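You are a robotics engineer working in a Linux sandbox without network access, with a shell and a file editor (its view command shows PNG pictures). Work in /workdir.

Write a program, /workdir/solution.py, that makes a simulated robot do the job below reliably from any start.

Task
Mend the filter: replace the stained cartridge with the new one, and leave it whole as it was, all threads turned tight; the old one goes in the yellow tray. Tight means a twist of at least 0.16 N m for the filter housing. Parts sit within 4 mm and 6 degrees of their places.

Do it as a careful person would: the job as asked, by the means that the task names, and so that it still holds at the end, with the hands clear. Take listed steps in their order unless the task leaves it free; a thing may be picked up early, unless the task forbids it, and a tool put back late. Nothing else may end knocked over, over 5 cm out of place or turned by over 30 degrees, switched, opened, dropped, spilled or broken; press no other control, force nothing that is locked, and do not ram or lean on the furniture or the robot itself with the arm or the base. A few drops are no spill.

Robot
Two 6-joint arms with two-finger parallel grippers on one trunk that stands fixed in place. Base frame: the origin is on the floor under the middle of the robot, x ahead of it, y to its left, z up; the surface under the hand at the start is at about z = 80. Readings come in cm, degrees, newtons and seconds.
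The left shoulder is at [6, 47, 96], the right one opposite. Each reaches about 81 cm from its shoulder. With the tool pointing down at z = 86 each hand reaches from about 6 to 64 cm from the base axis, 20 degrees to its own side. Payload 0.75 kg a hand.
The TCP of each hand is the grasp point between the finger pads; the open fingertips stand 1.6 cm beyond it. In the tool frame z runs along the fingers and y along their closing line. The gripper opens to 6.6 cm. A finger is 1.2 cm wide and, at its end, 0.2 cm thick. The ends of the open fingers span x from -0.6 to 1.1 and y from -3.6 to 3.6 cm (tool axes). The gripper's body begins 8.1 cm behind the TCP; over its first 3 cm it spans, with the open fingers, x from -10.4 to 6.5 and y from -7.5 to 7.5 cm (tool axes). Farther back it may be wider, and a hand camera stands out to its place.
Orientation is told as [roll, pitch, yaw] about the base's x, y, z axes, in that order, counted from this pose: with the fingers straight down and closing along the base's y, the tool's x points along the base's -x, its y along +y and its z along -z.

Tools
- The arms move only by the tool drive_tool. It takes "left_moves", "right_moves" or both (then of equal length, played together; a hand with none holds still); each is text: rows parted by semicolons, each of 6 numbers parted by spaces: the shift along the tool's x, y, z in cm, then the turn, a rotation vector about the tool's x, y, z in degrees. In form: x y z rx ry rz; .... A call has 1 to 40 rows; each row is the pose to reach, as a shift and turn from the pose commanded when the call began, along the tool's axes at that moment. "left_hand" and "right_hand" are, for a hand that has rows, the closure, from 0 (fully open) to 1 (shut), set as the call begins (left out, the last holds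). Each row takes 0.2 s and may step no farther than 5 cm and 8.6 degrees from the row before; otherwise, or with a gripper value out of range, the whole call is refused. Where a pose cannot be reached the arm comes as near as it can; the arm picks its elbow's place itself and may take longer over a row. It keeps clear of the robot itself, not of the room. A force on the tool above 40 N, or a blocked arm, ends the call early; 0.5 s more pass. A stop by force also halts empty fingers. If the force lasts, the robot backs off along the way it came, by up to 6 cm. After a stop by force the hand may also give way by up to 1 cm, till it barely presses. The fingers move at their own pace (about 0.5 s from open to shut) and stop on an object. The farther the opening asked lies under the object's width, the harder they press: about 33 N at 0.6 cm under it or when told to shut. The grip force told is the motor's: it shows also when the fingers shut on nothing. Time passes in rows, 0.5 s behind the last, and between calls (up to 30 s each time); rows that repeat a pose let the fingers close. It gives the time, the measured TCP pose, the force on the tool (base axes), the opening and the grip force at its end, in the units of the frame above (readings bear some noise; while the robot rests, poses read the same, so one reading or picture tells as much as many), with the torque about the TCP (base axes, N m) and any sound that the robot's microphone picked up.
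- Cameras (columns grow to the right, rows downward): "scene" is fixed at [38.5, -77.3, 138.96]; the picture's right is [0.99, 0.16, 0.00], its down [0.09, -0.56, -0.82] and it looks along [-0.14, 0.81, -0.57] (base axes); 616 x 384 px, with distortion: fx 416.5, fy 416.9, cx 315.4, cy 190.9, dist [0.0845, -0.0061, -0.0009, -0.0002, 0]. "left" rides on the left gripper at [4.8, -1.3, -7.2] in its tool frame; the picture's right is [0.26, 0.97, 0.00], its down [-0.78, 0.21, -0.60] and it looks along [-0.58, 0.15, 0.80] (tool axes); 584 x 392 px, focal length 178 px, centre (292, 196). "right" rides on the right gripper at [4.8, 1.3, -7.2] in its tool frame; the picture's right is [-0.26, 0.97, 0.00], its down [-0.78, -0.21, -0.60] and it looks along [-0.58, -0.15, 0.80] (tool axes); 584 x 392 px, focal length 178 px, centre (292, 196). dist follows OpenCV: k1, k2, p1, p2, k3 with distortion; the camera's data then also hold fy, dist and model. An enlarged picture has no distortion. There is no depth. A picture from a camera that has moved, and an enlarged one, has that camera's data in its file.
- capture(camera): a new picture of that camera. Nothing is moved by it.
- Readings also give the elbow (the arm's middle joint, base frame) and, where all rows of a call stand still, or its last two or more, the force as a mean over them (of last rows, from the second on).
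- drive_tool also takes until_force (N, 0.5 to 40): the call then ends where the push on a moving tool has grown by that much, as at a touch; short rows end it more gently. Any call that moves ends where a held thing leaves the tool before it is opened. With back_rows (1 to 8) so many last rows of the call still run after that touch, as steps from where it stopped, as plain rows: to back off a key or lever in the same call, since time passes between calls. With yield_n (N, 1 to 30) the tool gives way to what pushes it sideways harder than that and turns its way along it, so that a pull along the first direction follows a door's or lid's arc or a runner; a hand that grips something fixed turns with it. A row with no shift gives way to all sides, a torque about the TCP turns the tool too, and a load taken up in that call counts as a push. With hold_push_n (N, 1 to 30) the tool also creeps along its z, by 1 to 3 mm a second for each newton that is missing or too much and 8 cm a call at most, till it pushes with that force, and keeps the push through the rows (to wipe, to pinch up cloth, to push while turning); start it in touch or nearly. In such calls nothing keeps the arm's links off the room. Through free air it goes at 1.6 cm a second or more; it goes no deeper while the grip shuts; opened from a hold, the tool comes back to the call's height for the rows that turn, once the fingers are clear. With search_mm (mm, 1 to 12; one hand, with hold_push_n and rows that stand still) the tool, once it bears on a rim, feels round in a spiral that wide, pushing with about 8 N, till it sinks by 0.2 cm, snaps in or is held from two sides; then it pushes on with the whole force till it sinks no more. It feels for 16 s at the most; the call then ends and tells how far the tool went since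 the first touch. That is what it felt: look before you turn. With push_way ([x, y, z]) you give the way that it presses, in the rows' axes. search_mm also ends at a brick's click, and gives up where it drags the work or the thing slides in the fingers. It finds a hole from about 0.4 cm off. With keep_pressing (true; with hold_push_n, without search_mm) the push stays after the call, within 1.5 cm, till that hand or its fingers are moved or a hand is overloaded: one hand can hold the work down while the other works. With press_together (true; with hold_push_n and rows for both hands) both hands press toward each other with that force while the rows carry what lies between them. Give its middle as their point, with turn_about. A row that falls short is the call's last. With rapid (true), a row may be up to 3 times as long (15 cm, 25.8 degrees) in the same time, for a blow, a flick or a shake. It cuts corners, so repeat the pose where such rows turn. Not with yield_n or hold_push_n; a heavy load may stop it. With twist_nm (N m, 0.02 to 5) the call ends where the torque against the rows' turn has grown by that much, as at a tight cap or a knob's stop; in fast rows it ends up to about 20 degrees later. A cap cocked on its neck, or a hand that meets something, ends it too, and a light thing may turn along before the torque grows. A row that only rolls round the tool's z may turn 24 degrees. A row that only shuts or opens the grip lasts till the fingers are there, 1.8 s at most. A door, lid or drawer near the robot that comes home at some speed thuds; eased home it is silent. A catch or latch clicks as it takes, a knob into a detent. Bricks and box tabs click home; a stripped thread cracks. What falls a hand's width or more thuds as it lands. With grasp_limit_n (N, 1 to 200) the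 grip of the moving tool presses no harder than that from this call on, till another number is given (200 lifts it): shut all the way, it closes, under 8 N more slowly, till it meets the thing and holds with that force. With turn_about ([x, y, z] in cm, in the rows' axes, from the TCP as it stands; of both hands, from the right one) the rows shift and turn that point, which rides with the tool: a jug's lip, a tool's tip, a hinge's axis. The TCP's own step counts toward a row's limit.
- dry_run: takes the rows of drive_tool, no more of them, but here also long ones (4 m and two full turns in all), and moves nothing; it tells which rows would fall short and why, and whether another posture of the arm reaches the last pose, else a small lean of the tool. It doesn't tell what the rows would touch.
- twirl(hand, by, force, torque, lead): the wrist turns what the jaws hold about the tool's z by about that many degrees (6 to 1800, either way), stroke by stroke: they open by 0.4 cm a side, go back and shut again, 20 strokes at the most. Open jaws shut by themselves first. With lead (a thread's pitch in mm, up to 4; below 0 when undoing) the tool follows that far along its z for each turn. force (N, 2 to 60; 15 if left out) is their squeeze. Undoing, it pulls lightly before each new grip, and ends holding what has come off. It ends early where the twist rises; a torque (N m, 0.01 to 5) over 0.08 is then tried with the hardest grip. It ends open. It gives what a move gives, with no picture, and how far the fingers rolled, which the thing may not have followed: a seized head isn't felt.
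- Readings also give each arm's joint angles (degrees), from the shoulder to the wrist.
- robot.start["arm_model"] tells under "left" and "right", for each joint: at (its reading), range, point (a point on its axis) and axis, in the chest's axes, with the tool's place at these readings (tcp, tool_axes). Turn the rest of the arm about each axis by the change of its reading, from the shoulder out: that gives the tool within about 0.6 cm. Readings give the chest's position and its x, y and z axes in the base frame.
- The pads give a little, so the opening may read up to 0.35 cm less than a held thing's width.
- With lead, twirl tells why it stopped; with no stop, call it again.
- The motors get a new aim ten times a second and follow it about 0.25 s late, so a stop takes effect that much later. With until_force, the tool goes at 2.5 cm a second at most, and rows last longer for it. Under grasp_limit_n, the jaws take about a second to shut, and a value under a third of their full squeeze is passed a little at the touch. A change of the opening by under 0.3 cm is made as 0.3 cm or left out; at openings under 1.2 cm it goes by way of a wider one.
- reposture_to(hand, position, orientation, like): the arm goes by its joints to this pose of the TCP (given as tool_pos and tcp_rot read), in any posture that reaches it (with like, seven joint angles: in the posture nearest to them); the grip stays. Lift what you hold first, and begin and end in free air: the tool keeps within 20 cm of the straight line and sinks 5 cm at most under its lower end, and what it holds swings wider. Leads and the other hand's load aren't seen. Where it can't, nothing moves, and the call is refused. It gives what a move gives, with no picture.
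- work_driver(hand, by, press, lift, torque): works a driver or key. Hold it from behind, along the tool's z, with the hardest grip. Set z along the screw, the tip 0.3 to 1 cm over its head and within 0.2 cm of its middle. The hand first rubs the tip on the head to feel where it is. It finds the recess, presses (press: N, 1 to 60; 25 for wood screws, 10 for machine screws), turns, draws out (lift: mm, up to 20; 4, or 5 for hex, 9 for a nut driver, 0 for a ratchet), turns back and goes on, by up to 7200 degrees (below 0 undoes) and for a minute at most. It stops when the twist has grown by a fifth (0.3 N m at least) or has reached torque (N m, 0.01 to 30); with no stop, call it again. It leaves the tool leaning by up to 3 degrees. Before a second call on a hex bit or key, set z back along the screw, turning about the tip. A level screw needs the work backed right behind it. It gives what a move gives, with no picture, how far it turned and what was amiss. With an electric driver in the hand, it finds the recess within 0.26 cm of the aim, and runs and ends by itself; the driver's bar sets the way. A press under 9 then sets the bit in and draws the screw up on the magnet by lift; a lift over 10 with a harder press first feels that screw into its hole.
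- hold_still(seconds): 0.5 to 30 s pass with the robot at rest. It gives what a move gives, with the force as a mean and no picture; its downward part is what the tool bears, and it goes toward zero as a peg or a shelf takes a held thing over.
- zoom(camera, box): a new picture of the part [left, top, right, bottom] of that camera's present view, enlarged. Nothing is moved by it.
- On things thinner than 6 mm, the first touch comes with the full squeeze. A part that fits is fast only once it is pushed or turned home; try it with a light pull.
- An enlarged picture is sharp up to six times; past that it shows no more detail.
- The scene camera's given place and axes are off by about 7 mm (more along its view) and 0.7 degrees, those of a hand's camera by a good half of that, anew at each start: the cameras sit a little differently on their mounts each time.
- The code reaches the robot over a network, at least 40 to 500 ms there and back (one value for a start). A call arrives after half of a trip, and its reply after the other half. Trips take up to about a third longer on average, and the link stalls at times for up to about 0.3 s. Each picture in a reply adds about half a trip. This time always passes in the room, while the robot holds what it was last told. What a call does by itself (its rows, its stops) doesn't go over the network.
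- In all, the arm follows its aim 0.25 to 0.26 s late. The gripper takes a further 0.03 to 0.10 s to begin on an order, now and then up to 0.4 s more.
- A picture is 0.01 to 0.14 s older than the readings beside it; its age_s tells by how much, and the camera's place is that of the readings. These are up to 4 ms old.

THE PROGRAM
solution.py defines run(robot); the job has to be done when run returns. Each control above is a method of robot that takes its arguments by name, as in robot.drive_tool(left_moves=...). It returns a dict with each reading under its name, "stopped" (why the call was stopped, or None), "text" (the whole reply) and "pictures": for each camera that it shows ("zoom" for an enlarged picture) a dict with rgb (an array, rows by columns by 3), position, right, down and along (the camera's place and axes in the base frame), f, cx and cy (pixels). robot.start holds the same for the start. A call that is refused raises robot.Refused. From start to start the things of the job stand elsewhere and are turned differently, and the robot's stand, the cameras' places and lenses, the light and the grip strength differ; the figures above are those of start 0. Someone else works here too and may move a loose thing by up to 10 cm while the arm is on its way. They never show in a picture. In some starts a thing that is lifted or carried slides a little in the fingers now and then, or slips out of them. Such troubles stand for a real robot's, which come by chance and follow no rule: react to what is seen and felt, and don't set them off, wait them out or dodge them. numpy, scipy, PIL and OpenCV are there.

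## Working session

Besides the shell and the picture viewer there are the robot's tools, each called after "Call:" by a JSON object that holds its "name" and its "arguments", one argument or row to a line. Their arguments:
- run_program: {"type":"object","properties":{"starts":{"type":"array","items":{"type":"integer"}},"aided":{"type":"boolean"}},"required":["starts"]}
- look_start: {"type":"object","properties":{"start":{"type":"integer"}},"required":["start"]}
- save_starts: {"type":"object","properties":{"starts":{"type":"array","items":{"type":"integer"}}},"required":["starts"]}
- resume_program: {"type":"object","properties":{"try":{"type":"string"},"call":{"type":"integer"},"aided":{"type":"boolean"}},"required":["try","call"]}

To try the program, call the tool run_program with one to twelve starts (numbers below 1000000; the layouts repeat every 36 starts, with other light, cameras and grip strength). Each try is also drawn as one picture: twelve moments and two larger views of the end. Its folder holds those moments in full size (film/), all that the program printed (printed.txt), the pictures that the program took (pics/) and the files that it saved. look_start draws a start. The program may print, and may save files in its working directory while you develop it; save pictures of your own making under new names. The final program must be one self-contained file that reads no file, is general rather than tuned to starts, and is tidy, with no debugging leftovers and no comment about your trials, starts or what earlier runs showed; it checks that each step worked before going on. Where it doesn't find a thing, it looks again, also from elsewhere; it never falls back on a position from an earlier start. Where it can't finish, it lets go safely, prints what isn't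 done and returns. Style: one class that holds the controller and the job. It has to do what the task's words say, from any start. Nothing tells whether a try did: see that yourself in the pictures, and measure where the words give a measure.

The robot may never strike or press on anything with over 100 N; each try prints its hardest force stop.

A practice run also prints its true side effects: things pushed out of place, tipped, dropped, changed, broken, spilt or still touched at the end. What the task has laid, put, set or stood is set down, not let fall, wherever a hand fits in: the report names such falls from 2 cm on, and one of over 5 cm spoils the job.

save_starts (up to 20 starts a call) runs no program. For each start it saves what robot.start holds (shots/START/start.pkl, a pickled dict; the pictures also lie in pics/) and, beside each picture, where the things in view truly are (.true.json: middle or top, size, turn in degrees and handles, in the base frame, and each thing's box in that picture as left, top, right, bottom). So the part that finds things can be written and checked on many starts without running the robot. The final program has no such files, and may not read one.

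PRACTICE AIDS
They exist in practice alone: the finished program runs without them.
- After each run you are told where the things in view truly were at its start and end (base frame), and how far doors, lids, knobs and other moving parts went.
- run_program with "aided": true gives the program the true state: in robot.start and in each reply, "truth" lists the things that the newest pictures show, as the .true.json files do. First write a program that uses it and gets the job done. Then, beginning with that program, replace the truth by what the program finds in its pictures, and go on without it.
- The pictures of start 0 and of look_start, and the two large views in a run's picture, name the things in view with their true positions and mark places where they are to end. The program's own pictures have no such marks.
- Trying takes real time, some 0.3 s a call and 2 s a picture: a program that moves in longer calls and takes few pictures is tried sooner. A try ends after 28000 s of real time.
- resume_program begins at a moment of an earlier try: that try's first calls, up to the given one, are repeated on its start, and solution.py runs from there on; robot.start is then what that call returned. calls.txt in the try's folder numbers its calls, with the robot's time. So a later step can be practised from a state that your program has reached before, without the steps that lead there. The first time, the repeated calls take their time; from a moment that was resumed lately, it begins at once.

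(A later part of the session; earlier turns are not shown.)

```bash
cd /workdir && ls && cat build.sh && wc -l src/* && cat src/a_geom.py
```

```text
__pycache__
build.sh
chk.py
dev.py
dev_tail.py
lib.py
mont.py
pics
runs
sheet.py
shots
solution.py
src
start0
t_b.py
t_dim.py
t_err.py
t_f2.py
t_fr.py
t_k.py
t_plan.py
t_reg.py
t_sp.py
t_v.py
tab.py
v1.py
x_fric.py
#!/bin/bash
cd /workdir
if [ "$1" = final ]; then cat src/[a-z]_*.py > solution.py; else cat src/[a-z]_*.py dev_tail.py $2 > solution.py; fi
python3 -c "import ast;ast.parse(open('/workdir/solution.py').read())" && wc -l solution.py
  250 src/a_geom.py
  174 src/b_shape.py
  133 src/c_arm.py
  529 src/d_job.py
 1086 total
"""Replace the cartridge of a counter-top water filter with two light, compliant arms."""
from types import SimpleNamespace

import cv2
import numpy as np
from scipy.optimize import least_squares
from scipy.spatial.transform import Rotation

# Lengths are in cm and angles in degrees. A pose is a pair (position, rotation matrix).
COUNTER = 80.0
UP = np.array([0.0, 0.0, 1.0])
MIDDLE = np.array([40.0, 0.0, COUNTER])
TOOL_DOWN = np.diag([-1.0, 1.0, -1.0])
UPRIGHT = np.eye(3)
OPEN = 6.6
PAD_DEPTH = 0.7

# The filter: heights above the counter, its thread, and the spout in the plate's frame.
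PLATE_TOP = COUNTER + 3.0
SPIGOT_TOP = COUNTER + 5.8
TRAY_FLOOR = COUNTER + 0.4
THREAD_PITCH = 0.3
THREAD_LENGTH = 0.6
SPOUT = np.array([[3.0, -7.5, 11.1], [3.5, -10.0, 11.1], [4.0, -12.5, 11.1]])
CARRY_HEIGHT = COUNTER + 15.3
TRAVEL_HEIGHT = COUNTER + 21.0

# The joints that move, and a first guess of how far each trails its aim: LAG_MIDDLE give or take LAG_PLAY.
JOINTS = [0, 1, 3, 4, 5, 6]
LAG_MIDDLE = np.array([0.0, -0.7, -0.55, 0.0, 0.0, 0.0])
LAG_PLAY = np.array([0.22, 0.7, 0.5, 0.18, 0.12, 0.3])
JOINT_GRAIN = np.array([0.06, 0.08, 0.1, 0.2, 0.2, 0.3])

# The chart is a top view of the counter's grain; its rows run along x, its columns along y.
CELL = 0.125
CHART_ORIGIN = np.array([18.0, -55.0])
CHART_SHAPE = (496, 920)


# ---------------------------------------------------------------- geometry

def turn(vector):
    return Rotation.from_rotvec(np.radians(vector)).as_matrix()


def turn_vector(rotation):
    return np.degrees(Rotation.from_matrix(rotation).as_rotvec())


def unit(vector):
    return vector / np.linalg.norm(vector, axis=-1, keepdims=True)


def join(outer, inner):
    return outer[0] + outer[1] @ inner[0], outer[1] @ inner[1]


def between(outer, pose):
    """The pose as told in the frame of another."""
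    return outer[1].T @ (pose[0] - outer[0]), outer[1].T @ pose[1]


def leaning(heading, lean):
    """Tool axes with the fingers leaning out of the vertical toward a heading, closing line level."""
    return turn([0, 0, heading]) @ turn([0, -lean, 0]) @ TOOL_DOWN


def make_view(picture):
    axes = np.array([picture['right'], picture['down'], picture['along']], float).T
    dist = picture.get('dist')
    return SimpleNamespace(
        rgb=np.asarray(picture['rgb']), pos=np.array(picture['position'], float),
        rot=Rotation.from_matrix(axes).as_matrix(),
        f=np.array([picture['f'], picture.get('fy') or picture['f']]),
        centre=np.array([picture['cx'], picture['cy']]) - 0.5,
        dist=None if dist is None else np.array(dist, float))


def posed(view, pos, rot):
    return SimpleNamespace(**{**vars(view), 'pos': pos, 'rot': rot})


def nudged(view, step):
    return posed(view, view.pos + step[:3], turn(step[3:6]) @ view.rot)


def rescaled(view, scale):
    return posed(view, MIDDLE + (view.pos - MIDDLE) * scale, view.rot)


def project(view, points):
    """Pixels of points; what lies behind the camera lands far outside the picture."""
    local = (points - view.pos) @ view.rot
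    flat = np.clip(local[..., :2] / np.maximum(local[..., 2:], 1e-3), -9, 9)
    if view.dist is not None:
        k1, k2, p1, p2, k3 = view.dist
        x, y = flat[..., 0], flat[..., 1]
        r2 = np.minimum(x * x + y * y, 2.0)
        gain = 1 + r2 * (k1 + r2 * (k2 + r2 * k3))
        flat = np.stack([x * gain + 2 * p1 * x * y + p2 * (r2 + 2 * x * x),
                         y * gain + 2 * p2 * x * y + p1 * (r2 + 2 * y * y)], -1)
    return flat * view.f + view.centre


def rays(view, pixels):
    flat = (np.asarray(pixels, float) - view.centre) / view.f
    if view.dist is not None:
        flat = cv2.undistortPoints(flat.reshape(-1, 1, 2), np.eye(3), view.dist).reshape(flat.shape)
    return unit(np.concatenate([flat, np.ones_like(flat[..., :1])], -1) @ view.rot.T)


def on_level(view, pixels, height=COUNTER):
    way = rays(view, pixels)
    return view.pos + way * (height - view.pos[2]) / np.minimum(way[..., 2:], -1e-3)


def in_picture(view, pixels, margin=1):
    rows, cols = view.rgb.shape[:2]
    return ((pixels >= margin) & (pixels <= [cols - 1 - margin, rows - 1 - margin])).all(-1)


def sample(image, pixels):
    grid = np.asarray(pixels, np.float32)
    values = cv2.remap(image, grid.reshape(len(grid), -1, 2), None, cv2.INTER_LINEAR,
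                       borderMode=cv2.BORDER_REPLICATE)
    return values.reshape(grid.shape[:-1] + image.shape[2:])


def blur(image, sigma):
    return cv2.GaussianBlur(image, (0, 0), sigma)


# ---------------------------------------------------------------- where a camera truly is

def cell_points(cells, height=COUNTER):
    flat = CHART_ORIGIN + CELL * np.asarray(cells, float)
    return np.concatenate([flat, np.full_like(flat[..., :1], height)], -1)


CHART_POINTS = cell_points(np.moveaxis(np.indices(CHART_SHAPE), 0, -1))


def grain(view):
    """The counter's grain as this view shows it from above, and how sharp it is in each cell."""
    pixels = project(view, CHART_POINTS).astype(np.float32)
    a, b = np.gradient(pixels, axis=(0, 1))
    area = np.abs(a[..., 0] * b[..., 1] - a[..., 1] * b[..., 0])
    sharp = area / (np.sqrt((a * a + b * b).sum(-1)) + 1e-6) * in_picture(view, pixels)
    light = np.log(cv2.cvtColor(view.rgb, cv2.COLOR_RGB2GRAY).astype(np.float32) + 12)
    top = sample(blur(light, 0.5), pixels)
    band = blur(top, 0.8) - blur(top, 3.5)
    return band / np.sqrt(blur(band * band, 6) + 0.03 ** 2), np.where(sharp > 0.16, sharp, 0)


def match_grain(view, chart, reach, most=220):
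    """Pixels of the view and the points of the chart whose grain they show."""
    top, sharp = grain(view)
    half, reach = 14, int(reach / CELL)
    side = 2 * half + 1
    usable = cv2.erode(sharp, np.ones((side - 6, side - 6), np.uint8), borderValue=0)
    usable *= cv2.blur((np.abs(top) > 0.45).astype(np.float32), (side, side)) > 0.3
    usable[:half], usable[-half:], usable[:, :half], usable[:, -half:] = 0, 0, 0, 0
    cells = np.argwhere(usable[::12, ::12] > 0) * 12
    luck = np.random.default_rng(0).random(len(cells))
    cells = cells[np.argsort(luck / np.minimum(usable[tuple(cells.T)], 1) ** 1.5)[:most]]
    padded = np.pad(chart, half + reach)
    seen, found = [], []
    for i, j in cells:
        score = cv2.matchTemplate(padded[i:i + side + 2 * reach, j:j + side + 2 * reach],
                                  top[i - half:i + half + 1, j - half:j + half + 1], cv2.TM_CCOEFF_NORMED)
        _, best, _, (v, u) = cv2.minMaxLoc(score)
        if best > 0.42 and 0 < u < 2 * reach and 0 < v < 2 * reach:
            peak = [0.5 * (lo - hi) / (lo + hi - 2 * best - 1e-9)
                    for lo, hi in (score[[u - 1, u + 1], v], score[u, [v - 1, v + 1]])]
            seen.append((i, j))
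            found.append(np.array([i + u - reach, j + v - reach]) + peak)
    if not seen:
        return np.zeros((0, 2)), np.zeros((0, 3))
    return project(view, cell_points(seen)), cell_points(found)


def agreeing_turn(view, pixels, points):
    """The turn of the camera that most matches agree on, and which ones these are."""
    seen, wanted = rays(view, pixels), unit(points - view.pos)
    best, agree = np.eye(3), np.zeros(len(seen), bool)
    for pair in np.random.default_rng(0).integers(len(seen), size=(150, 2)):
        left, _, right = np.linalg.svd(wanted[pair].T @ seen[pair])
        rotation = left @ np.diag([1, 1, np.linalg.det(left @ right)]) @ right
        near = np.linalg.norm(seen @ rotation.T - wanted, axis=1) < 0.02
        if np.trace(rotation) > 2.94 and near.sum() > agree.sum():
            best, agree = rotation, near
    return best, agree


def locate(view, chart, lost):
    """The view at the pose where it fits the chart, or None if it shows too little of the counter."""
    for span in ((5.0, 1.2, 0.5) if lost else (1.0, 0.5)):
        pixels, points = match_grain(view, chart, span)
        if len(pixels) < 8:
            return None
        guess, rough = view, span > 2
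        if rough:
            rotation, agree = agreeing_turn(view, pixels, points)
            if agree.sum() < 6:
                return None
            guess, pixels, points = posed(view, view.pos, rotation @ view.rot), pixels[agree], points[agree]
        trust = np.repeat([1.0, 0.05] if rough else [0.2, 0.05] if lost else [2.0, 1.0], 3)

        def misfit(step):
            return np.r_[(project(nudged(guess, step), points) - pixels).ravel(), step * trust]

        fit = least_squares(misfit, np.zeros(6), loss='cauchy', f_scale=1.0 if rough else 0.4)
        view = nudged(guess, fit.x)
    view.spread = 0.3 * np.sqrt(np.diag(np.linalg.inv(fit.jac.T @ fit.jac)))
    good = np.linalg.norm(fit.fun[:-6].reshape(-1, 2), axis=1) < 0.8
    return view if good.sum() >= max(15, len(good) / 3) else None


def draw_chart(views):
    total, weight = np.zeros((2,) + CHART_SHAPE, np.float32)
    for view in views:
        top, sharp = grain(view)
        busy = np.clip(cv2.blur((np.abs(top) > 0.45).astype(np.float32), (11, 11)) * 2, 0, 1)
        share = np.minimum(sharp, 1) ** 2 * busy ** 3
        total += share * top
        weight += share
    return total / (weight + 0.01)


def adjust(views, given, spreads):
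    """Move all views together till they agree on a flat counter, staying near their given poses."""
    links = []
    for b, fixed in enumerate(views):
        chart = draw_chart([fixed])
        for a in range(b):
            pixels, points = match_grain(views[a], chart, 1.0, 120)
            if len(pixels) >= 12:
                links.append((a, b, pixels, project(fixed, points)))

    def misfit(steps):
        moved = [nudged(view, step) for view, step in zip(views, steps.reshape(-1, 6))]
        errors = [(on_level(moved[a], here) - on_level(moved[b], there))[:, :2].ravel() / 0.05
                  for a, b, here, there in links]
        errors = [np.sign(e) * np.sqrt(np.log1p(e * e)) for e in errors]
        priors = [np.r_[(view.pos - start.pos) / spread[0], turn_vector(view.rot @ start.rot.T) / spread[1]]
                  for view, start, spread in zip(moved, given, spreads)]
        return np.concatenate(errors + priors)

    steps = least_squares(misfit, np.zeros(6 * len(views)), max_nfev=40).x.reshape(-1, 6)
    return [nudged(view, step) for view, step in zip(views, steps)]
```

```bash
cd /workdir && cat src/b_shape.py src/c_arm.py
```

```text
# ---------------------------------------------------------------- finding the parts

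def lathe(*profile):
    """Surface points of a round piece, from (radius, height) pairs."""
    angles = np.radians(np.arange(0, 360, 5))
    return np.array([[r * np.cos(a), r * np.sin(a), z] for r, z in profile for a in angles])


def slab(xs, ys, corner, *heights):
    """Surface points of a flat piece with rounded corners."""
    angles = np.radians(np.arange(2.5, 360, 5))
    x, y = np.cos(angles), np.sin(angles)
    x = corner * x + np.where(x < 0, xs[0] + corner, xs[1] - corner)
    y = corner * y + np.where(y < 0, ys[0] + corner, ys[1] - corner)
    return np.concatenate([np.c_[x, y, np.full(len(x), z)] for z in heights])


def make_part(name, colour, pieces, marks, freedom, **sizes):
    """marks (height, radius inside, radius outside) tell the part from what is around it; freedom is as in fit_part."""
    points = np.concatenate(pieces)
    return SimpleNamespace(name=name, colour=colour, pieces=pieces, marks=marks, freedom=freedom, pose=None,
                           top=points[:, 2].max(), radius=np.linalg.norm(points[:, :2], axis=1).max(), **sizes)


def make_parts():
    """The parts of the job. Each has its origin under its middle; the plate's is at the foot of the boss."""
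    candle = lathe((2.05, 1.2), *[(2.05 * np.cos(a), 8.05 + 1.15 * np.sin(a)) for a in np.radians(range(0, 91, 10))])
    candle_marks = [(z, 1.2, 2.7) for z in (2.0, 4.0, 6.0, 7.6)]
    housing = [lathe((3.06, 0), (3.06, 1.9)), lathe((2.96, 10.95), (2.96, 11.6), (2.2, 11.8)),
               lathe((2.1, 11.8), (2.1, 13.7), (1.9, 14))]
    standing = [1.5, 1.5, 0.5, 0.01, 0.01, 0.01]
    return (
        make_part('housing', 'blue', housing, [(1.0, 2.5, 3.8), (11.3, 2.0, 3.6), (13.0, 1.2, 3.6)], standing,
                  grip=13.1, width=4.1, rest=0.0),
        make_part('stained cartridge', 'brown', [candle], candle_marks, standing, grip=6.0, width=4.0, rest=1.2),
        make_part('new cartridge', 'white', [lathe((2.18, 0), (2.18, 1.2)), candle], candle_marks, standing,
                  grip=6.0, width=4.0, rest=1.2),
        make_part('tray', 'yellow', [slab((-6.75, 6.75), (-5.5, 5.5), 1.3, 0.3, 2.2)], [(1.5, 4.0, 8.5)],
                  [1.5, 1.5, 0.01, 0.01, 0.01, 20]),
        make_part('boss', 'white', [lathe((2.6, 0), (2.6, 1.0), (2.5, 1.2))], [(0.8, 1.9, 3.3)],
                  [1.5, 1.5, 0.01, 0.01, 0.01, 0.01]),
        make_part('plate', 'white', [slab((-5.2, 5.2), (-9.5, 5.5), 1.2, 0.0)], [], [0.01] * 5 + [20]))


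def tint(view, colour):
    """How much each pixel has of a colour: about 1 on the part and about 0 around it."""
    cache = view.__dict__.setdefault('tints', {})
    if colour not in cache:
        r, g, b = np.moveaxis(view.rgb.astype(np.float32), -1, 0)
        if colour == 'blue':
            value = (b - r) / (b + r + 20) / 0.45
        elif colour == 'brown':
            value = (r - b) / (r + b + 20) / 0.4
        elif colour == 'yellow':
            value = (np.minimum(r, g * 1.15) - b) / (g + b + 20) / 0.45 * (g > 0.68 * r)
        else:
            value = np.log(np.minimum(np.minimum(r, g), b) + 25) / 0.7
        cache[colour] = value
    return cache[colour]


def outline(pieces, pose, view, hidden=()):
    """Points on a part's outline (in its own frame) and their outward directions in the picture."""
    hulls, rims = [], []
    for piece in pieces:
        pixels = project(view, pose[0] + piece @ pose[1].T).astype(np.float32)
        order = cv2.convexHull(pixels, returnPoints=False)[:, 0]
        hulls.append(pixels[order])
        rims.append(piece[np.r_[order, order[0]]])
    hulls += [cv2.convexHull(project(view, corners).astype(np.float32)) for corners in hidden]
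    points, normals = [], []
    for k, rim in enumerate(rims):
        flat = project(view, pose[0] + rim @ pose[1].T)
        way = np.r_[0, np.cumsum(np.linalg.norm(np.diff(rim, axis=0), axis=1))]
        at = np.arange(0.1, way[-1], 0.25)
        spots = np.stack([np.interp(at, way, column) for column in rim.T], -1)
        along = unit(np.diff(flat, axis=0) + 1e-9)[np.searchsorted(way, at) - 1]
        pixels = project(view, pose[0] + spots @ pose[1].T)
        keep = in_picture(view, pixels, 4)
        for other in hulls[:k] + hulls[k + 1:]:
            keep &= np.array([cv2.pointPolygonTest(other, tuple(p), True) for p in pixels]) < -2
        points.append(spots[keep])
        normals.append(along[keep, ::-1] * [1, -1])
    return np.concatenate(points), np.concatenate(normals)


def find_edges(view, colour, world, normals, reach):
    """For each outline point, the pixel near it where the colour ends, and whether there is one."""
    pixels = project(view, world)
    per_cm = view.f[0] / np.linalg.norm(world - view.pos, axis=1).mean()
    step = max(0.5, per_cm * 0.015)
    half = int(reach * per_cm / step) + 7
    offsets = np.arange(-half, half + 1) * step
    lines = pixels[:, None] + normals[:, None] * offsets[:, None]
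    sideways = (normals[:, ::-1] * [1, -1])[:, None] * per_cm
    profile = np.mean([sample(tint(view, colour), lines + sideways * s) for s in (-0.1, -0.05, 0, 0.05, 0.1)], 0)
    taps = np.arange(-7, 8) * np.exp(-np.arange(-7, 8) ** 2 / 12.5)
    fall = cv2.filter2D(profile, -1, -taps[None] / taps[8:].sum(), borderType=cv2.BORDER_REPLICATE)
    best = np.argmax((np.minimum(fall, 0.5 + 0.2 * fall) * (1 - 0.5 * (offsets / offsets[-1]) ** 2))[:, 1:-1], 1) + 1
    lo, mid, hi = (fall[np.arange(len(best)), best + k] for k in (-1, 0, 1))
    shift = offsets[best] + step * np.clip(0.5 * (lo - hi) / (lo + hi - 2 * mid - 1e-9), -1, 1)
    return pixels + normals * shift[:, None], mid > 0.2, per_cm


def fit_part(part, pose, views, freedom, reach=0.8):
    """Lay a part's outline on the views. Gives its pose and, per view, the share of the outline found.

    freedom says how far the pose may plausibly be off: three shifts and three turns in base axes."""
    freedom = np.array(freedom, float)
    step = np.zeros(6)

    def moved(by):
        return pose[0] + by[:3] * freedom[:3], turn(by[3:] * freedom[3:]) @ pose[1]

    for span in (reach, reach * 0.7, reach * 0.4, 0.2, 0.12):
        here, edges = moved(step), []
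        for view in views:
            points, normals = outline(part.pieces, here, view, getattr(view, 'hidden', ()))
            if len(points) < 15:
                edges.append(None)
                continue
            pixels, found, per_cm = find_edges(view, part.colour, here[0] + points @ here[1].T, normals, span)
            edges.append((view, points[found], normals[found], pixels[found], per_cm, len(points)))

        def gaps(by):
            at, axes = moved(by)
            return [np.zeros(0) if e is None else
                    ((project(e[0], at + e[1] @ axes.T) - e[3]) * e[2]).sum(1) / (0.03 * e[4] + 0.25) for e in edges]

        def misfit(by):
            error = np.concatenate(gaps(by)) / max(1.0, span / 0.15)
            return np.r_[np.sign(error) * np.sqrt(np.log1p(error * error)), by * 2]

        step = least_squares(misfit, step, diff_step=None, max_nfev=12).x
    shares = [0.0 if e is None else float((np.abs(gap) < 2).sum() / e[5]) for e, gap in zip(edges, gaps(step))]
    return moved(step), shares


def likely_places(part, views, stances, count=6):
    """Poses anywhere on the counter where the views show most of the part's colour; stances are (height, axes)."""
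    found = []
    for height, axes in stances:
        feet = CHART_POINTS[::4, ::4] + (height - COUNTER) * UP
        score = np.zeros(feet.shape[:2], np.float32)
        for view in views:
            image = tint(view, part.colour)
            image = np.maximum(image, np.percentile(image, 60))
            for level, inside, outside in part.marks:
                middles = feet + level * axes[:, 2]
                across = unit(np.cross(middles - view.pos, axes[:, 2]))
                centre = project(view, middles)
                aside = project(view, middles + across) - centre
                a, b, c, d = (sample(image, centre + aside * r) for r in (-inside, inside, -outside, outside))
                score += np.clip(np.minimum(a, b) - np.maximum(c, d), 0, 0.5) * in_picture(view, centre)
        score = blur(score, 1.0)
        for cell in np.argwhere((score == cv2.dilate(score, np.ones((9, 9)))) & (score > 0.4 * score.max())):
            found.append((score[tuple(cell)], (feet[tuple(cell)], axes)))
    return [pose for _, pose in sorted(found, key=lambda item: -item[0])[:count]]


def bare_counter(views):
    """For each cell of the chart, the distance to the nearest place where no two views agree on flat grain."""
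    grains = []
    for top, sharp in map(grain, views):
        fine = np.clip(top - blur(top, 2), -0.8, 0.8) * (sharp > 0)
        grains.append(fine / np.sqrt(blur(fine * fine, 5) + 0.04))
    agree = np.max([blur(a * b, 5) for k, a in enumerate(grains) for b in grains[:k]], 0)
    return cv2.distanceTransform(cv2.medianBlur((agree > 0.45).astype(np.uint8), 11), cv2.DIST_L2, 5) * CELL


def room_at(bare, points):
    return sample(bare, ((np.asarray(points)[..., :2] - CHART_ORIGIN) / CELL)[..., ::-1])


# ---------------------------------------------------------------- the arms

def make_arm(start, hand):
    """An arm's chain of joints, and what is learnt about it on the way."""
    model = start['arm_model'][hand]
    chest = np.array(start['chest position'], float)
    places = np.array(model['point'])[JOINTS] + chest
    tcp = np.array(model['tcp']) + chest
    camera = make_view(start['pictures'][hand])
    return SimpleNamespace(
        hand=hand, at=np.array(model['at'])[JOINTS], axes=unit(np.array(model['axis'])[JOINTS]), places=places,
        home=(tcp, Rotation.from_matrix(np.array(model['tool_axes']).T).as_matrix()), shoulder=places[1],
        lengths=np.linalg.norm(np.diff([places[1], places[2], places[4], tcp], axis=0), axis=1),
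        mount=between(read_pose(start, hand), (camera.pos, camera.rot)), camera=None,
        errors=np.zeros(19), fixes=[], lag=np.array([LAG_MIDDLE - LAG_PLAY, LAG_MIDDLE + LAG_PLAY]),
        camera_at=None, angles=None, aim=None, width=OPEN, twist=0.0, load=None, hold=None, lean=0.0)


def read_pose(reply, hand):
    rotation = Rotation.from_euler('xyz', reply[hand + '_tcp_rot'], degrees=True).as_matrix()
    return np.array(reply[hand + '_tool_pos'], float), rotation @ TOOL_DOWN


def chain(arm, angles):
    """The tool's pose as the motors tell it, and how it changes with each joint."""
    rot, shift, axes, places = np.eye(3), np.zeros(3), [], []
    for axis, place, step in zip(arm.axes, arm.places, turn(arm.axes * (angles - arm.at)[:, None])):
        axes.append(rot @ axis)
        places.append(rot @ place + shift)
        shift, rot = shift + rot @ (place - step @ place), rot @ step
    pose = join((shift, rot), arm.home)
    return pose, np.c_[np.radians(np.cross(axes, pose[0] - places)), axes].T


def solve(arm, pose, angles):
    """The joint angles near these at which the motors would tell this pose."""
    weight = np.repeat([1.0, 0.3], 3)
    for _ in range(20):
        (pos, rot), jacobian = chain(arm, angles)
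        error, jacobian = weight * np.r_[pose[0] - pos, turn_vector(pose[1] @ rot.T)], weight[:, None] * jacobian
        if np.abs(error).max() < 1e-3:
            break
        step = np.linalg.solve(jacobian.T @ jacobian + 1e-5 * np.eye(6), jacobian.T @ error)
        angles = angles + step * min(1.0, 20 / np.abs(step).max())
    return angles


def true_tool(arm, angles, errors):
    """errors holds the joints' offsets, the camera's on its mount, and the chart's shift, turn and stretch."""
    pos, rot = chain(arm, angles + errors[:6])[0]
    return join((MIDDLE + errors[12:15], turn(errors[15:18])), ((pos - MIDDLE) * (1 + errors[18] / 100), rot))


def true_camera(arm, angles, errors):
    return join(join(true_tool(arm, angles, errors), arm.mount), (errors[6:9], turn(errors[9:12])))


def off_chart(arm, pose):
    """A pose of the chart in the arm's own frame."""
    pos, rot = between((MIDDLE + arm.errors[12:15], turn(arm.errors[15:18])), pose)
    return MIDDLE + pos / (1 + arm.errors[18] / 100), rot


def true_angles(arm, pose, near):
    return solve(arm, off_chart(arm, pose), near + arm.errors[:6]) - arm.errors[:6]


def fix_misfit(arm, errors):
    """How badly these errors explain where the arm's camera was found; the newest fixes count most."""
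    gaps = []
    for age, (angles, view) in enumerate(reversed(arm.fixes)):
        pos, rot = true_camera(arm, angles, errors)
        gap = np.r_[view.pos - pos, turn_vector(view.rot @ rot.T)]
        gaps.append(gap / np.hypot(view.spread, np.repeat([0.03, 0.06], 3) * (1 + min(age, 6) / 6)))
    gaps = np.ravel(gaps)
    return np.r_[2 * np.sign(gaps) * np.sqrt(np.log1p(gaps * gaps / 4)) if np.any(arm.errors) else gaps,
                 errors / np.repeat([2.5, 0.35, 0.5, 0.8, 0.6, 0.6], [6, 3, 3, 3, 3, 1])]


def strain(arm, pose):
    """0 for a pose that the arm reaches with ease, 1 and more where it is stretched or its wrist is straight."""
    upper, fore, hand = arm.lengths
    pos, rot = off_chart(arm, pose)
    span = pos - hand * rot[:, 2] - arm.shoulder
    reach = np.linalg.norm(span)
    slope = np.arcsin(span[2] / reach) - np.arccos(min(1.0, (reach ** 2 + fore ** 2 - upper ** 2) / (2 * reach * fore)))
    below_forearm = np.r_[np.sin(slope) * unit(span[:2]), -np.cos(slope)]
    return max(0.0, (reach - upper - fore + 2.8) / 2, (0.55 - rot[:, 2] @ below_forearm) / 0.25, (22 - reach) / 4)


def finger(width, side, along=(0.0, 1.0)):
    """Corners of a finger in the tool's frame, at shares of the way from its tip to its root."""
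    return np.array([[x, side * (width / 2 + y), 1.6 - 6.6 * t] for t in along
                     for x in (-0.6 - 1.4 * t, 1.1 + 1.2 * t) for y in (0.0, 0.3 + 3.7 * t)])


HAND_POINTS = np.concatenate([finger(OPEN, side, np.linspace(0, 1, 6)) for side in (-1, 1)] + [
    [[x, y, z] for x in np.linspace(-10.4, 6.5, 8) for y in np.linspace(-7.5, 7.5, 7) for z in (-8.1, -11.1)]])


def clearance(points, posts):
    """The least room between points and upright posts, each given as x, y, radius and top."""
    aside = np.linalg.norm(points[:, None, :2] - posts[:, :2], axis=-1) - posts[:, 2]
    return np.maximum(aside, points[:, 2:] - posts[:, 3]).min()


def gripping(point, heading, lean):
    """The tool's pose with the middle of the pads on a point."""
    rot = leaning(heading, lean)
    return point - PAD_DEPTH * rot[:, 2], rot


def heading_and_lean(rot, near=0.0):
    heading = np.degrees(np.arctan2(-rot[0, 1], rot[1, 1]))
    return near + (heading - near + 180) % 360 - 180, np.degrees(np.arctan2(-rot[2, 0], -rot[2, 2]))


def bearing(arm, point):
    return np.degrees(np.arctan2(point[1] - arm.shoulder[1], point[0] - arm.shoulder[0]))


def eased(length):
    """Shares of a way, row by row, that starts and ends gently; length is in rows at full speed."""
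    count = int(np.ceil(length * np.pi / 2)) + 1
    return 0.5 - 0.5 * np.cos(np.pi * np.arange(1, count + 1) / count)


def glide(start, end, pace=1.0):
    shift, swing = end[0] - start[0], turn_vector(end[1] @ start[1].T)
    length = max(np.linalg.norm(shift) / 3.0, np.linalg.norm(swing) / 6.0) / pace
    return [(start[0] + share * shift, turn(share * swing) @ start[1]) for share in eased(length)]
```

```bash
cd /workdir && sed -n 1,420p src/d_job.py
```

```text
# ---------------------------------------------------------------- the job

class FilterMender:
    """Works with one hand at a time while the other one watches.

    The arms' readings are off by degrees, so every picture is first placed on a chart of the counter's grain.
    That tells where the cameras, the hands and the parts truly are; all poses here are in the chart's frame."""

    def __init__(self, robot):
        self.robot = robot
        self.arms = [make_arm(robot.start, hand) for hand in ('left', 'right')]
        self.scene = make_view(robot.start['pictures']['scene'])
        self.housing, self.old, self.new, self.tray, self.boss, self.plate = make_parts()
        self.chart = self.bare = self.parking = None
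        self.note(robot.start)

    def run(self):
        steps = [('find the filter, the new cartridge and the tray', self.survey),
                 ('unscrew the housing', self.unscrew),
                 ('set the housing aside', lambda: self.transfer(self.housing, self.parking_place)),
                 ('put the stained cartridge in the tray', lambda: self.transfer(self.old, self.tray_place)),
                 ('fit the new cartridge', lambda: self.transfer(self.new, self.cartridge_seat)),
                 ('put the housing back', lambda: self.transfer(self.housing, self.housing_seat)),
                 ('screw the housing tight', self.screw_tight)]
        try:
            while steps:
                steps[0][1]()
                steps.pop(0)
            print('The filter is mended.')
        except (LookupError, InterruptedError, RuntimeError, self.robot.Refused) as trouble:
            print(f'Stopped: {trouble}. Not done: ' + '; '.join(name for name, _ in steps) + '.')
        for arm in self.arms:
            try:
                self.let_go(arm)
                self.watch(arm, self.seat() if self.plate.pose else MIDDLE)
            except (InterruptedError, self.robot.Refused) as trouble:
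                print(f'The {arm.hand} hand could not withdraw: {trouble}.')

    # ------------------------------------------------------------ moving

    def note(self, reply):
        for arm in self.arms:
            pose = read_pose(reply, arm.hand)
            arm.angles = solve(arm, pose, np.array(reply[arm.hand + '_joint angles'], float)[JOINTS])
            arm.width = reply[arm.hand + '_gripper_width']
            arm.twist = reply[arm.hand + '_ft_torque'] @ pose[1][:, 2]

    def tool(self, arm):
        return true_tool(arm, arm.angles, arm.errors)

    def send(self, arm, aims, **options):
        """Aim the joints at these angles, one row each; rows that would be too long are split."""
        rows = []
        for before, after in zip([arm.aim] + aims, aims):
            shift, swing = between(chain(arm, before)[0], chain(arm, after)[0])
            count = int(max(np.linalg.norm(shift) / 4.5, np.linalg.norm(turn_vector(swing)) / 7.5)) + 1
            rows += list(np.linspace(before, after, count + 1)[1:])
        while rows:
            batch, rows, origin = rows[:22], rows[22:], chain(arm, arm.aim)[0]
            steps = [between(origin, chain(arm, aim)[0]) for aim in batch]
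            text = '; '.join(' '.join(f'{value:.4f}' for value in (*shift, *turn_vector(swing))) for shift, swing in steps)
            reply = self.robot.drive_tool(**{arm.hand + '_moves': text}, **options)
            self.note(reply)
            arm.aim = arm.angles if reply['stopped'] else batch[-1]
            if reply['stopped']:
                raise InterruptedError(reply['stopped'])

    def reset_aim(self, arm):
        """Rows count from the commanded pose, which no reading tells; this makes it a known one."""
        pos, rot = chain(arm, arm.angles)[0]
        orientation = Rotation.from_matrix(rot @ TOOL_DOWN).as_euler('xyz', degrees=True)
        arm.aim = arm.angles
        self.note(self.robot.reposture_to(hand=arm.hand, position=pos.tolist(), orientation=orientation.tolist(),
                                          like=np.insert(arm.angles, 2, 0).tolist()))

    def drive(self, arm, poses, free=False, **options):
        """Lead the hand through true poses, each moving joint aimed ahead by its lag. In free air the lags are learnt."""
        path = [arm.angles]
        for pose in poses:
            path.append(true_angles(arm, pose, path[-1]))
        reached, way, aims = arm.angles, np.zeros(6), []
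        for angles in path[1:]:
            moved = np.abs(angles - reached) > JOINT_GRAIN
            way = np.where(moved, np.sign(angles - reached), way)
            reached = np.where(moved, angles, reached)
            aims.append(angles + np.choose(way.astype(int) + 1, [arm.lag[0], arm.lag.mean(0), arm.lag[1]]))
        self.send(arm, aims + [aims[-1], path[-1] + arm.lag.mean(0)], **options)
        if free:
            arm.lag += 0.35 * np.array([way < 0, way > 0]) * np.clip(path[-1] - arm.angles, -0.6, 0.6)

    def go(self, arm, pose, within=0.1, pace=1.0):
        """Glide to a pose through free air and close in on it; a held part is placed by its foot."""
        self.drive(arm, glide(self.tool(arm), pose, pace), free=True)
        point = arm.hold if arm.load else (np.zeros(3), UPRIGHT)
        for attempt in range(16):
            off = np.linalg.norm((join(pose, point)[0] - join(self.tool(arm), point)[0]) * [1, 1, 0.6])
            if off < within * (1 + attempt / 12):
                return
            self.drive(arm, [pose], free=True)
        if off > 1.0:
            raise InterruptedError(f'the {arm.hand} hand does not get where it should')

    def travel(self, arm, pose, within=0.2):
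        """Go to a pose, over the top of things if it is not straight above or below."""
        here = self.tool(arm)
        if np.linalg.norm((pose[0] - here[0])[:2]) > 2.0:
            for pos, rot in (here, pose):
                height = CARRY_HEIGHT - (rot @ arm.hold[0])[2] if arm.load else TRAVEL_HEIGHT
                if pos[2] < height - 0.7:
                    self.go(arm, (np.r_[pos[:2], height], rot), within=0.6)
        self.go(arm, pose, within)

    def sink(self, arm, depth, press):
        """Lower the hand in short steps, at most by depth, till something holds it up by press. Gives how far it sank."""
        pos, rot = self.tool(arm)
        for drop in np.linspace(0, depth + press, int((depth + press) / 0.4) + 2)[1:]:
            self.drive(arm, [(pos - (drop - 0.15) * UP, rot), (pos - drop * UP, rot)])
            sunk = pos[2] - self.tool(arm)[0][2]
            if drop - sunk > press:
                break
        return sunk

    def relax(self, arm):
        """Aim the joints at where they are, so that the hand presses on nothing."""
        self.send(arm, [arm.angles + arm.lag.mean(0)] * 2)

    def jaws(self, arm, closure):
        self.send(arm, [arm.aim], **{arm.hand + '_hand': closure})

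    def grip(self, arm, part):
        self.jaws(arm, 1.0)
        if abs(arm.width - part.width) > 0.45:
            raise InterruptedError(f'the fingers did not close on the {part.name}')

    def let_go(self, arm):
        """Set down what the hand still holds where it came from, open the fingers and rise clear."""
        if arm.load and arm.width > arm.load.width / 2:
            foot = arm.load.pose[0]
            self.travel(arm, self.holding(arm, np.r_[foot[:2], max(foot[2] + 1, self.held(arm)[0][2])]))
            self.sink(arm, self.held(arm)[0][2] - COUNTER, 0.4)
            self.relax(arm)
        arm.load = None
        if arm.width < OPEN - 0.3:
            self.jaws(arm, 0.0)
        pos, rot = self.tool(arm)
        if pos[2] < TRAVEL_HEIGHT - 1:
            heading, lean = heading_and_lean(rot)
            point = np.r_[(pos + PAD_DEPTH * rot[:, 2])[:2], TRAVEL_HEIGHT]
            poses = [gripping(point, heading, lean + more) for more in (0, 10, 20)]
            self.go(arm, min(poses, key=lambda pose: max(strain(arm, pose), 1)), within=0.6)

    def watch(self, arm, *sites):
        """Stand back from the nearest of the sites, with the camera on it."""
        site = min(sites, key=lambda point: np.linalg.norm(point[:2] - arm.shoulder[:2]))
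        way = site[:2] - arm.shoulder[:2]
        pose = gripping(np.r_[site[:2] - 20 * unit(way), TRAVEL_HEIGHT], bearing(arm, site), 35)
        if np.linalg.norm(pose[0] - self.tool(arm)[0]) > 3:
            self.let_go(arm)
            self.travel(arm, pose, within=1.0)

    def make_way(self, arm, *sites):
        """Have the other hand watch the sites where this one is to work."""
        other = self.arms[arm is self.arms[0]]
        if (self.tool(arm)[0][1] - self.seat()[1]) * np.sign(other.shoulder[1]) > 3:
            self.watch(arm, self.seat())
        self.watch(other, *sites)

    # ------------------------------------------------------------ seeing

    def picture(self, reply, name):
        self.note(reply)
        return make_view(reply['pictures'][name])

    def capture(self, arm):
        """A hand's picture at the pose where the arm's model puts it."""
        view = self.picture(self.robot.capture(camera=arm.hand), arm.hand)
        return posed(view, *true_camera(arm, arm.angles, arm.errors))

    def fix(self, arm):
        """A hand's picture at its true pose, which also refines the arm's model."""
        guess = self.capture(arm)
        view = locate(guess, self.chart, lost=False) or locate(guess, self.chart, lost=True)
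        if view is not None:
            arm.fixes = [fix for fix in arm.fixes if np.abs(fix[0] - arm.angles).max() > 2] + [(arm.angles, view)]
            self.calibrate(arm)
        arm.camera, arm.camera_at = view or guess, arm.angles
        return arm.camera

    def calibrate(self, arm):
        arm.errors = least_squares(lambda errors: fix_misfit(arm, errors), arm.errors, max_nfev=8).x

    def zoom(self, arm, site, radius):
        """An enlarged picture of a site from a hand's camera or the scene's, or None if that does not face it."""
        camera = arm.camera if arm else self.scene
        centre = project(camera, site)
        if not in_picture(camera, centre):
            return None
        half = radius * camera.f[0] / ((site - camera.pos) @ camera.rot[:, 2])
        box = np.r_[np.maximum(centre - half, 0), np.minimum(centre + half, camera.rgb.shape[1::-1])]
        view = self.picture(self.robot.zoom(camera=arm.hand if arm else 'scene', box=[int(edge) for edge in box]), 'zoom')
        pose = camera.pos, camera.rot
        if arm:
            pose = join(pose, between(*(true_camera(arm, angles, arm.errors) for angles in (arm.camera_at, arm.angles))))
        return posed(view, *pose)

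    def look(self, site=None, radius=10.0):
        """A view from each camera: of a site, or of the whole workplace."""
        views = [self.zoom(None, *((MIDDLE, 36.0) if site is None else (site, radius)))]
        for arm in self.arms:
            wide = site is None or np.linalg.norm(site - true_camera(arm, arm.angles, arm.errors)[0]) < 2 * radius
            if wide or np.abs(arm.angles - arm.camera_at).max() > 2:
                self.fix(arm)
            views.append(arm.camera if wide else self.zoom(arm, site, radius))
        return [self.mask_fingers(view) for view in views if view is not None]

    def look_at(self, part):
        pos, rot = part.pose
        return self.look(pos + rot[:, 2] * part.top / 2, max(part.top / 2, part.radius) + 3)

    def mask_fingers(self, view):
        fingers = [pos + finger(arm.width, side) @ rot.T
                   for arm in self.arms for pos, rot in [self.tool(arm)] for side in (-1, 1)]
        view.hidden = [corners for corners in fingers if ((corners - view.pos) @ view.rot[:, 2]).min() > 0.5]
        return view

    def measure(self, part, guesses, views, freedom, reach=0.8):
        """The pose near one of the guesses that the views bear out best, or None if they bear out none."""
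        fits = [fit_part(part, guess, views, freedom, reach) for guess in guesses]
        fits = [(sum(shares), pose) for pose, shares in fits if sum(sorted(shares)[-2:]) > 0.8]
        return max(fits, key=lambda fit: fit[0])[1] if fits else None

    def search(self, part, views):
        """A part's pose anywhere in the views, or None."""
        levels = [COUNTER] if part is self.tray else [PLATE_TOP] if part is self.boss else [COUNTER, PLATE_TOP + part.rest]
        guesses = likely_places(part, views, [(level, UPRIGHT) for level in levels])
        if part is self.tray:
            guesses = [(pos, turn([0, 0, yaw])) for pos, _ in guesses[:3] for yaw in (0, 45, 90, 135)]
        return self.measure(part, guesses, views, part.freedom, 1.5)

    def find(self, part, views=None):
        """Bring a part's pose up to date: look where it was, then everywhere, then from elsewhere. Gives how far it was off."""
        before, pose = part.pose, None
        if before is not None:
            pose = self.measure(part, [before], views or self.look_at(part), part.freedom)
        elif views:
            pose = self.search(part, views)
        for aside in (None, 0, 18, -18):
            if pose is not None:
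                break
            if aside is not None:
                for arm in self.arms:
                    if not arm.load:
                        self.let_go(arm)
                self.look_from_elsewhere(aside)
            pose = self.search(part, self.look())
        if pose is None:
            raise LookupError(f'the {part.name} is nowhere to be seen')
        part.pose = pose
        return np.inf if before is None else np.linalg.norm(pose[0] - before[0])

    def look_from_elsewhere(self, aside):
        site = (self.seat() if self.plate.pose else MIDDLE) + [0, aside, 0]
        busy = [self.tool(arm)[0] for arm in self.arms if arm.load]
        for arm in sorted(self.arms, key=lambda arm: -aside * arm.shoulder[1]):
            if not arm.load:
                self.watch(arm, site, *busy)

    def survey(self):
        """Chart the counter from several poses of both hands, learn the arms' errors and find the parts."""
        rounds = [((33, 27, 107), 35, 0), ((30, 22, 107), -105, 0), ((37, 24, 105), -50, 30), ((30, 22, 106), -35, 10)]
        shots = []
        for arm in self.arms:
            self.reset_aim(arm)
        for number, (point, heading, lean) in enumerate(rounds):
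            for arm, side in zip(self.arms, (1, -1)):
                self.travel(arm, gripping(np.array(point) * [1.0, side, 1.0], heading * side, lean), within=1.0)
            if number == 0:
                overview = self.zoom(None, MIDDLE, 32.0)
            shots += [(arm, arm.angles, self.mask_fingers(self.capture(arm))) for arm in self.arms]
        views, placed = [overview], []
        for _ in range(2):
            for shot in [shot for shot in shots if not any(shot is done for done in placed)]:
                view = locate(shot[2], draw_chart(views), lost=True)
                if view is not None:
                    views.append(view)
                    placed.append(shot)
        if any(sum(shot[0] is arm for shot in placed) < 2 for arm in self.arms):
            raise LookupError('the hands\' cameras do not find their place over the counter')
        for _ in range(2):
            views = adjust(views, [overview] + [shot[2] for shot in placed], [(0.7, 0.5)] + [(0.8, 4.0)] * len(placed))
        self.adopt(views, placed)
        self.find(self.housing, views)
        # The housing's known height gives the chart its scale.
        close, scale, middle = self.look_at(self.housing), 1.0, PLATE_TOP + 10
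        for _ in range(3):
            self.housing.pose = fit_part(self.housing, self.housing.pose, [rescaled(view, scale) for view in close],
                                         self.housing.freedom, 0.5)[0]
            scale *= (middle - COUNTER) / (middle - COUNTER + self.housing.pose[0][2] - PLATE_TOP)
        views = [rescaled(view, scale) for view in views]
        self.adopt(views, placed)
        self.bare = bare_counter(views)
        self.find(self.new, views)
        self.find(self.tray, views)
        foot = np.r_[self.housing.pose[0][:2], PLATE_TOP]
        yaw = min(range(0, 360, 5), key=lambda yaw: room_at(
            self.bare, foot + 0.9 * self.plate.pieces[0] @ turn([0, 0, yaw]).T).mean())
        self.plate.pose = fit_part(self.plate, (foot, turn([0, 0, yaw])), views, self.plate.freedom, 1.5)[0]

    def adopt(self, views, shots):
        """Take these views, the scene camera's first, as the truth that later pictures are placed by."""
        self.chart = draw_chart(views)
        self.scene = posed(self.scene, views[0].pos, views[0].rot)
        for arm in self.arms:
            arm.fixes = [(shot[1], view) for shot, view in zip(shots, views[1:]) if shot[0] is arm]
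            arm.camera_at, arm.camera = arm.fixes[-1]
            self.calibrate(arm)
            self.calibrate(arm)

    def seat(self):
        return self.plate.pose[0]

    def move_seat(self, part):
        """The base is loose, so its place follows from whatever was last seen on it."""
        self.plate.pose = np.r_[part.pose[0][:2], PLATE_TOP], self.plate.pose[1]

    # ------------------------------------------------------------ planning

    def posts(self, without):
        """What stands in a hand's way, as upright posts."""
        spout = [[*point[:2], 1.0, point[2]] for point in self.seat() + SPOUT @ self.plate.pose[1].T]
        parts = [part for part in (self.housing, self.old, self.new) if part is not without and part.pose]
        return np.array(spout + [[*part.pose[0][:2], part.radius, part.pose[0][2] + part.top] for part in parts
                                 if np.linalg.norm(part.pose[0][:2] - self.seat()[:2]) > 1])

    def approach(self, arm, part, foot, lean):
        """The cost and the heading of the best way to hold a part at a place and at carrying height above it."""
        posts, ways = self.posts(part), []
        for aside in (0, 15, -15, 30, -30, 50, -50, 70, -70):
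            heading = bearing(arm, foot) + aside
            low, high = (gripping(np.r_[foot[:2], height + part.grip], heading, lean) for height in (foot[2], CARRY_HEIGHT))
            effort = max(strain(arm, low), strain(arm, high))
            room = clearance(low[0] + HAND_POINTS @ low[1].T, posts)
            cost = 15 * effort ** 2 + 1000 * max(0, effort - 1) + 10 * max(0, 3 - room) ** 2 + abs(aside) / 10
            ways.append((cost, heading))
        return min(ways)

    def choose(self, part, goal):
        """The arm and the lean of its fingers that suit both ends of a part's way."""
        ways = [(lean + sum(self.approach(arm, part, foot, lean)[0] for foot in (part.pose[0], goal(arm, None))), k, lean)
                for k, arm in enumerate(self.arms) for lean in range(0, 61, 5)]
        cost, k, lean = min(ways)
        if cost > 400:
            raise RuntimeError(f'the {part.name} cannot be reached')
        return self.arms[k], lean

    def parking_place(self, arm, views):
        """A bare spot of the counter near the filter, on the arm's side and out of everything's way."""
        cells = CHART_POINTS[::4, ::4].reshape(-1, 3)

        def distance(point):
            return np.linalg.norm(cells[:, :2] - point[:2], axis=1)

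        sight = unit(arm.shoulder - self.seat())
        cost = (0.15 * distance(self.seat()) + 0.15 * distance(arm.shoulder) + 0.1 * cells[:, 0]
                + 1.5 * np.maximum(0, 6.5 - room_at(self.bare, cells)) ** 2
                + sum(np.maximum(0, keep - distance(point)) ** 2 for point, keep in (
                    (self.seat(), 14), (self.new.pose[0], 13), (self.tray.pose[0], 13), (self.seat() + 13 * sight, 7),
                    (self.seat() + self.plate.pose[1] @ SPOUT[-1], 10))))
        return cells[np.argmin(cost)]

    def tray_place(self, arm, views):
        if views:
            self.find(self.tray, views)
        return np.r_[self.tray.pose[0][:2], TRAY_FLOOR]

    def cartridge_seat(self, arm, views):
        if views:
            self.boss.pose = self.seat(), UPRIGHT
            self.find(self.boss, views)
            self.move_seat(self.boss)
        return self.seat() + self.new.rest * UP

    def housing_seat(self, arm, views):
        if views:
            self.find(self.new, views)
            self.move_seat(self.new)
        return self.seat() + THREAD_LENGTH * UP

    # ------------------------------------------------------------ carrying parts

    def held(self, arm):
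        return join(self.tool(arm), arm.hold)

    def holding(self, arm, foot, heading=None):
        """The tool's pose that stands the held part upright on a point."""
        rot = self.tool(arm)[1]
        if heading is not None:
            rot = leaning(heading, arm.lean)
        rot = turn(np.degrees(np.cross(rot @ arm.hold[1][:, 2], UP))) @ rot
        return foot - rot @ arm.hold[0], rot

    def check_hold(self, arm, views):
        """See how the part sits in the fingers; it may have slid."""
        pos, rot = self.held(arm)
        guesses = [(pos - slide * rot[:, 2], rot) for slide in (0, 0.8, 1.6)]
        pose = self.measure(arm.load, guesses, views, [1, 1, 1, 6, 6, 0.01])
        if pose is None:
            raise InterruptedError(f'the {arm.load.name} is not seen in the fingers')
        arm.hold = between(self.tool(arm), pose)

    def hover(self, arm, part, heading, lean):
        """Stand above a part and look at it again. Tells whether it is still about where it was."""
        self.travel(arm, gripping(part.pose[0] + (part.top + 3.2) * UP, heading, lean))
        return self.find(part) < 1.0

    def pick(self, arm, part, lean):
        heading = self.approach(arm, part, part.pose[0], lean)[1]
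        if not self.hover(arm, part, heading, lean):
```

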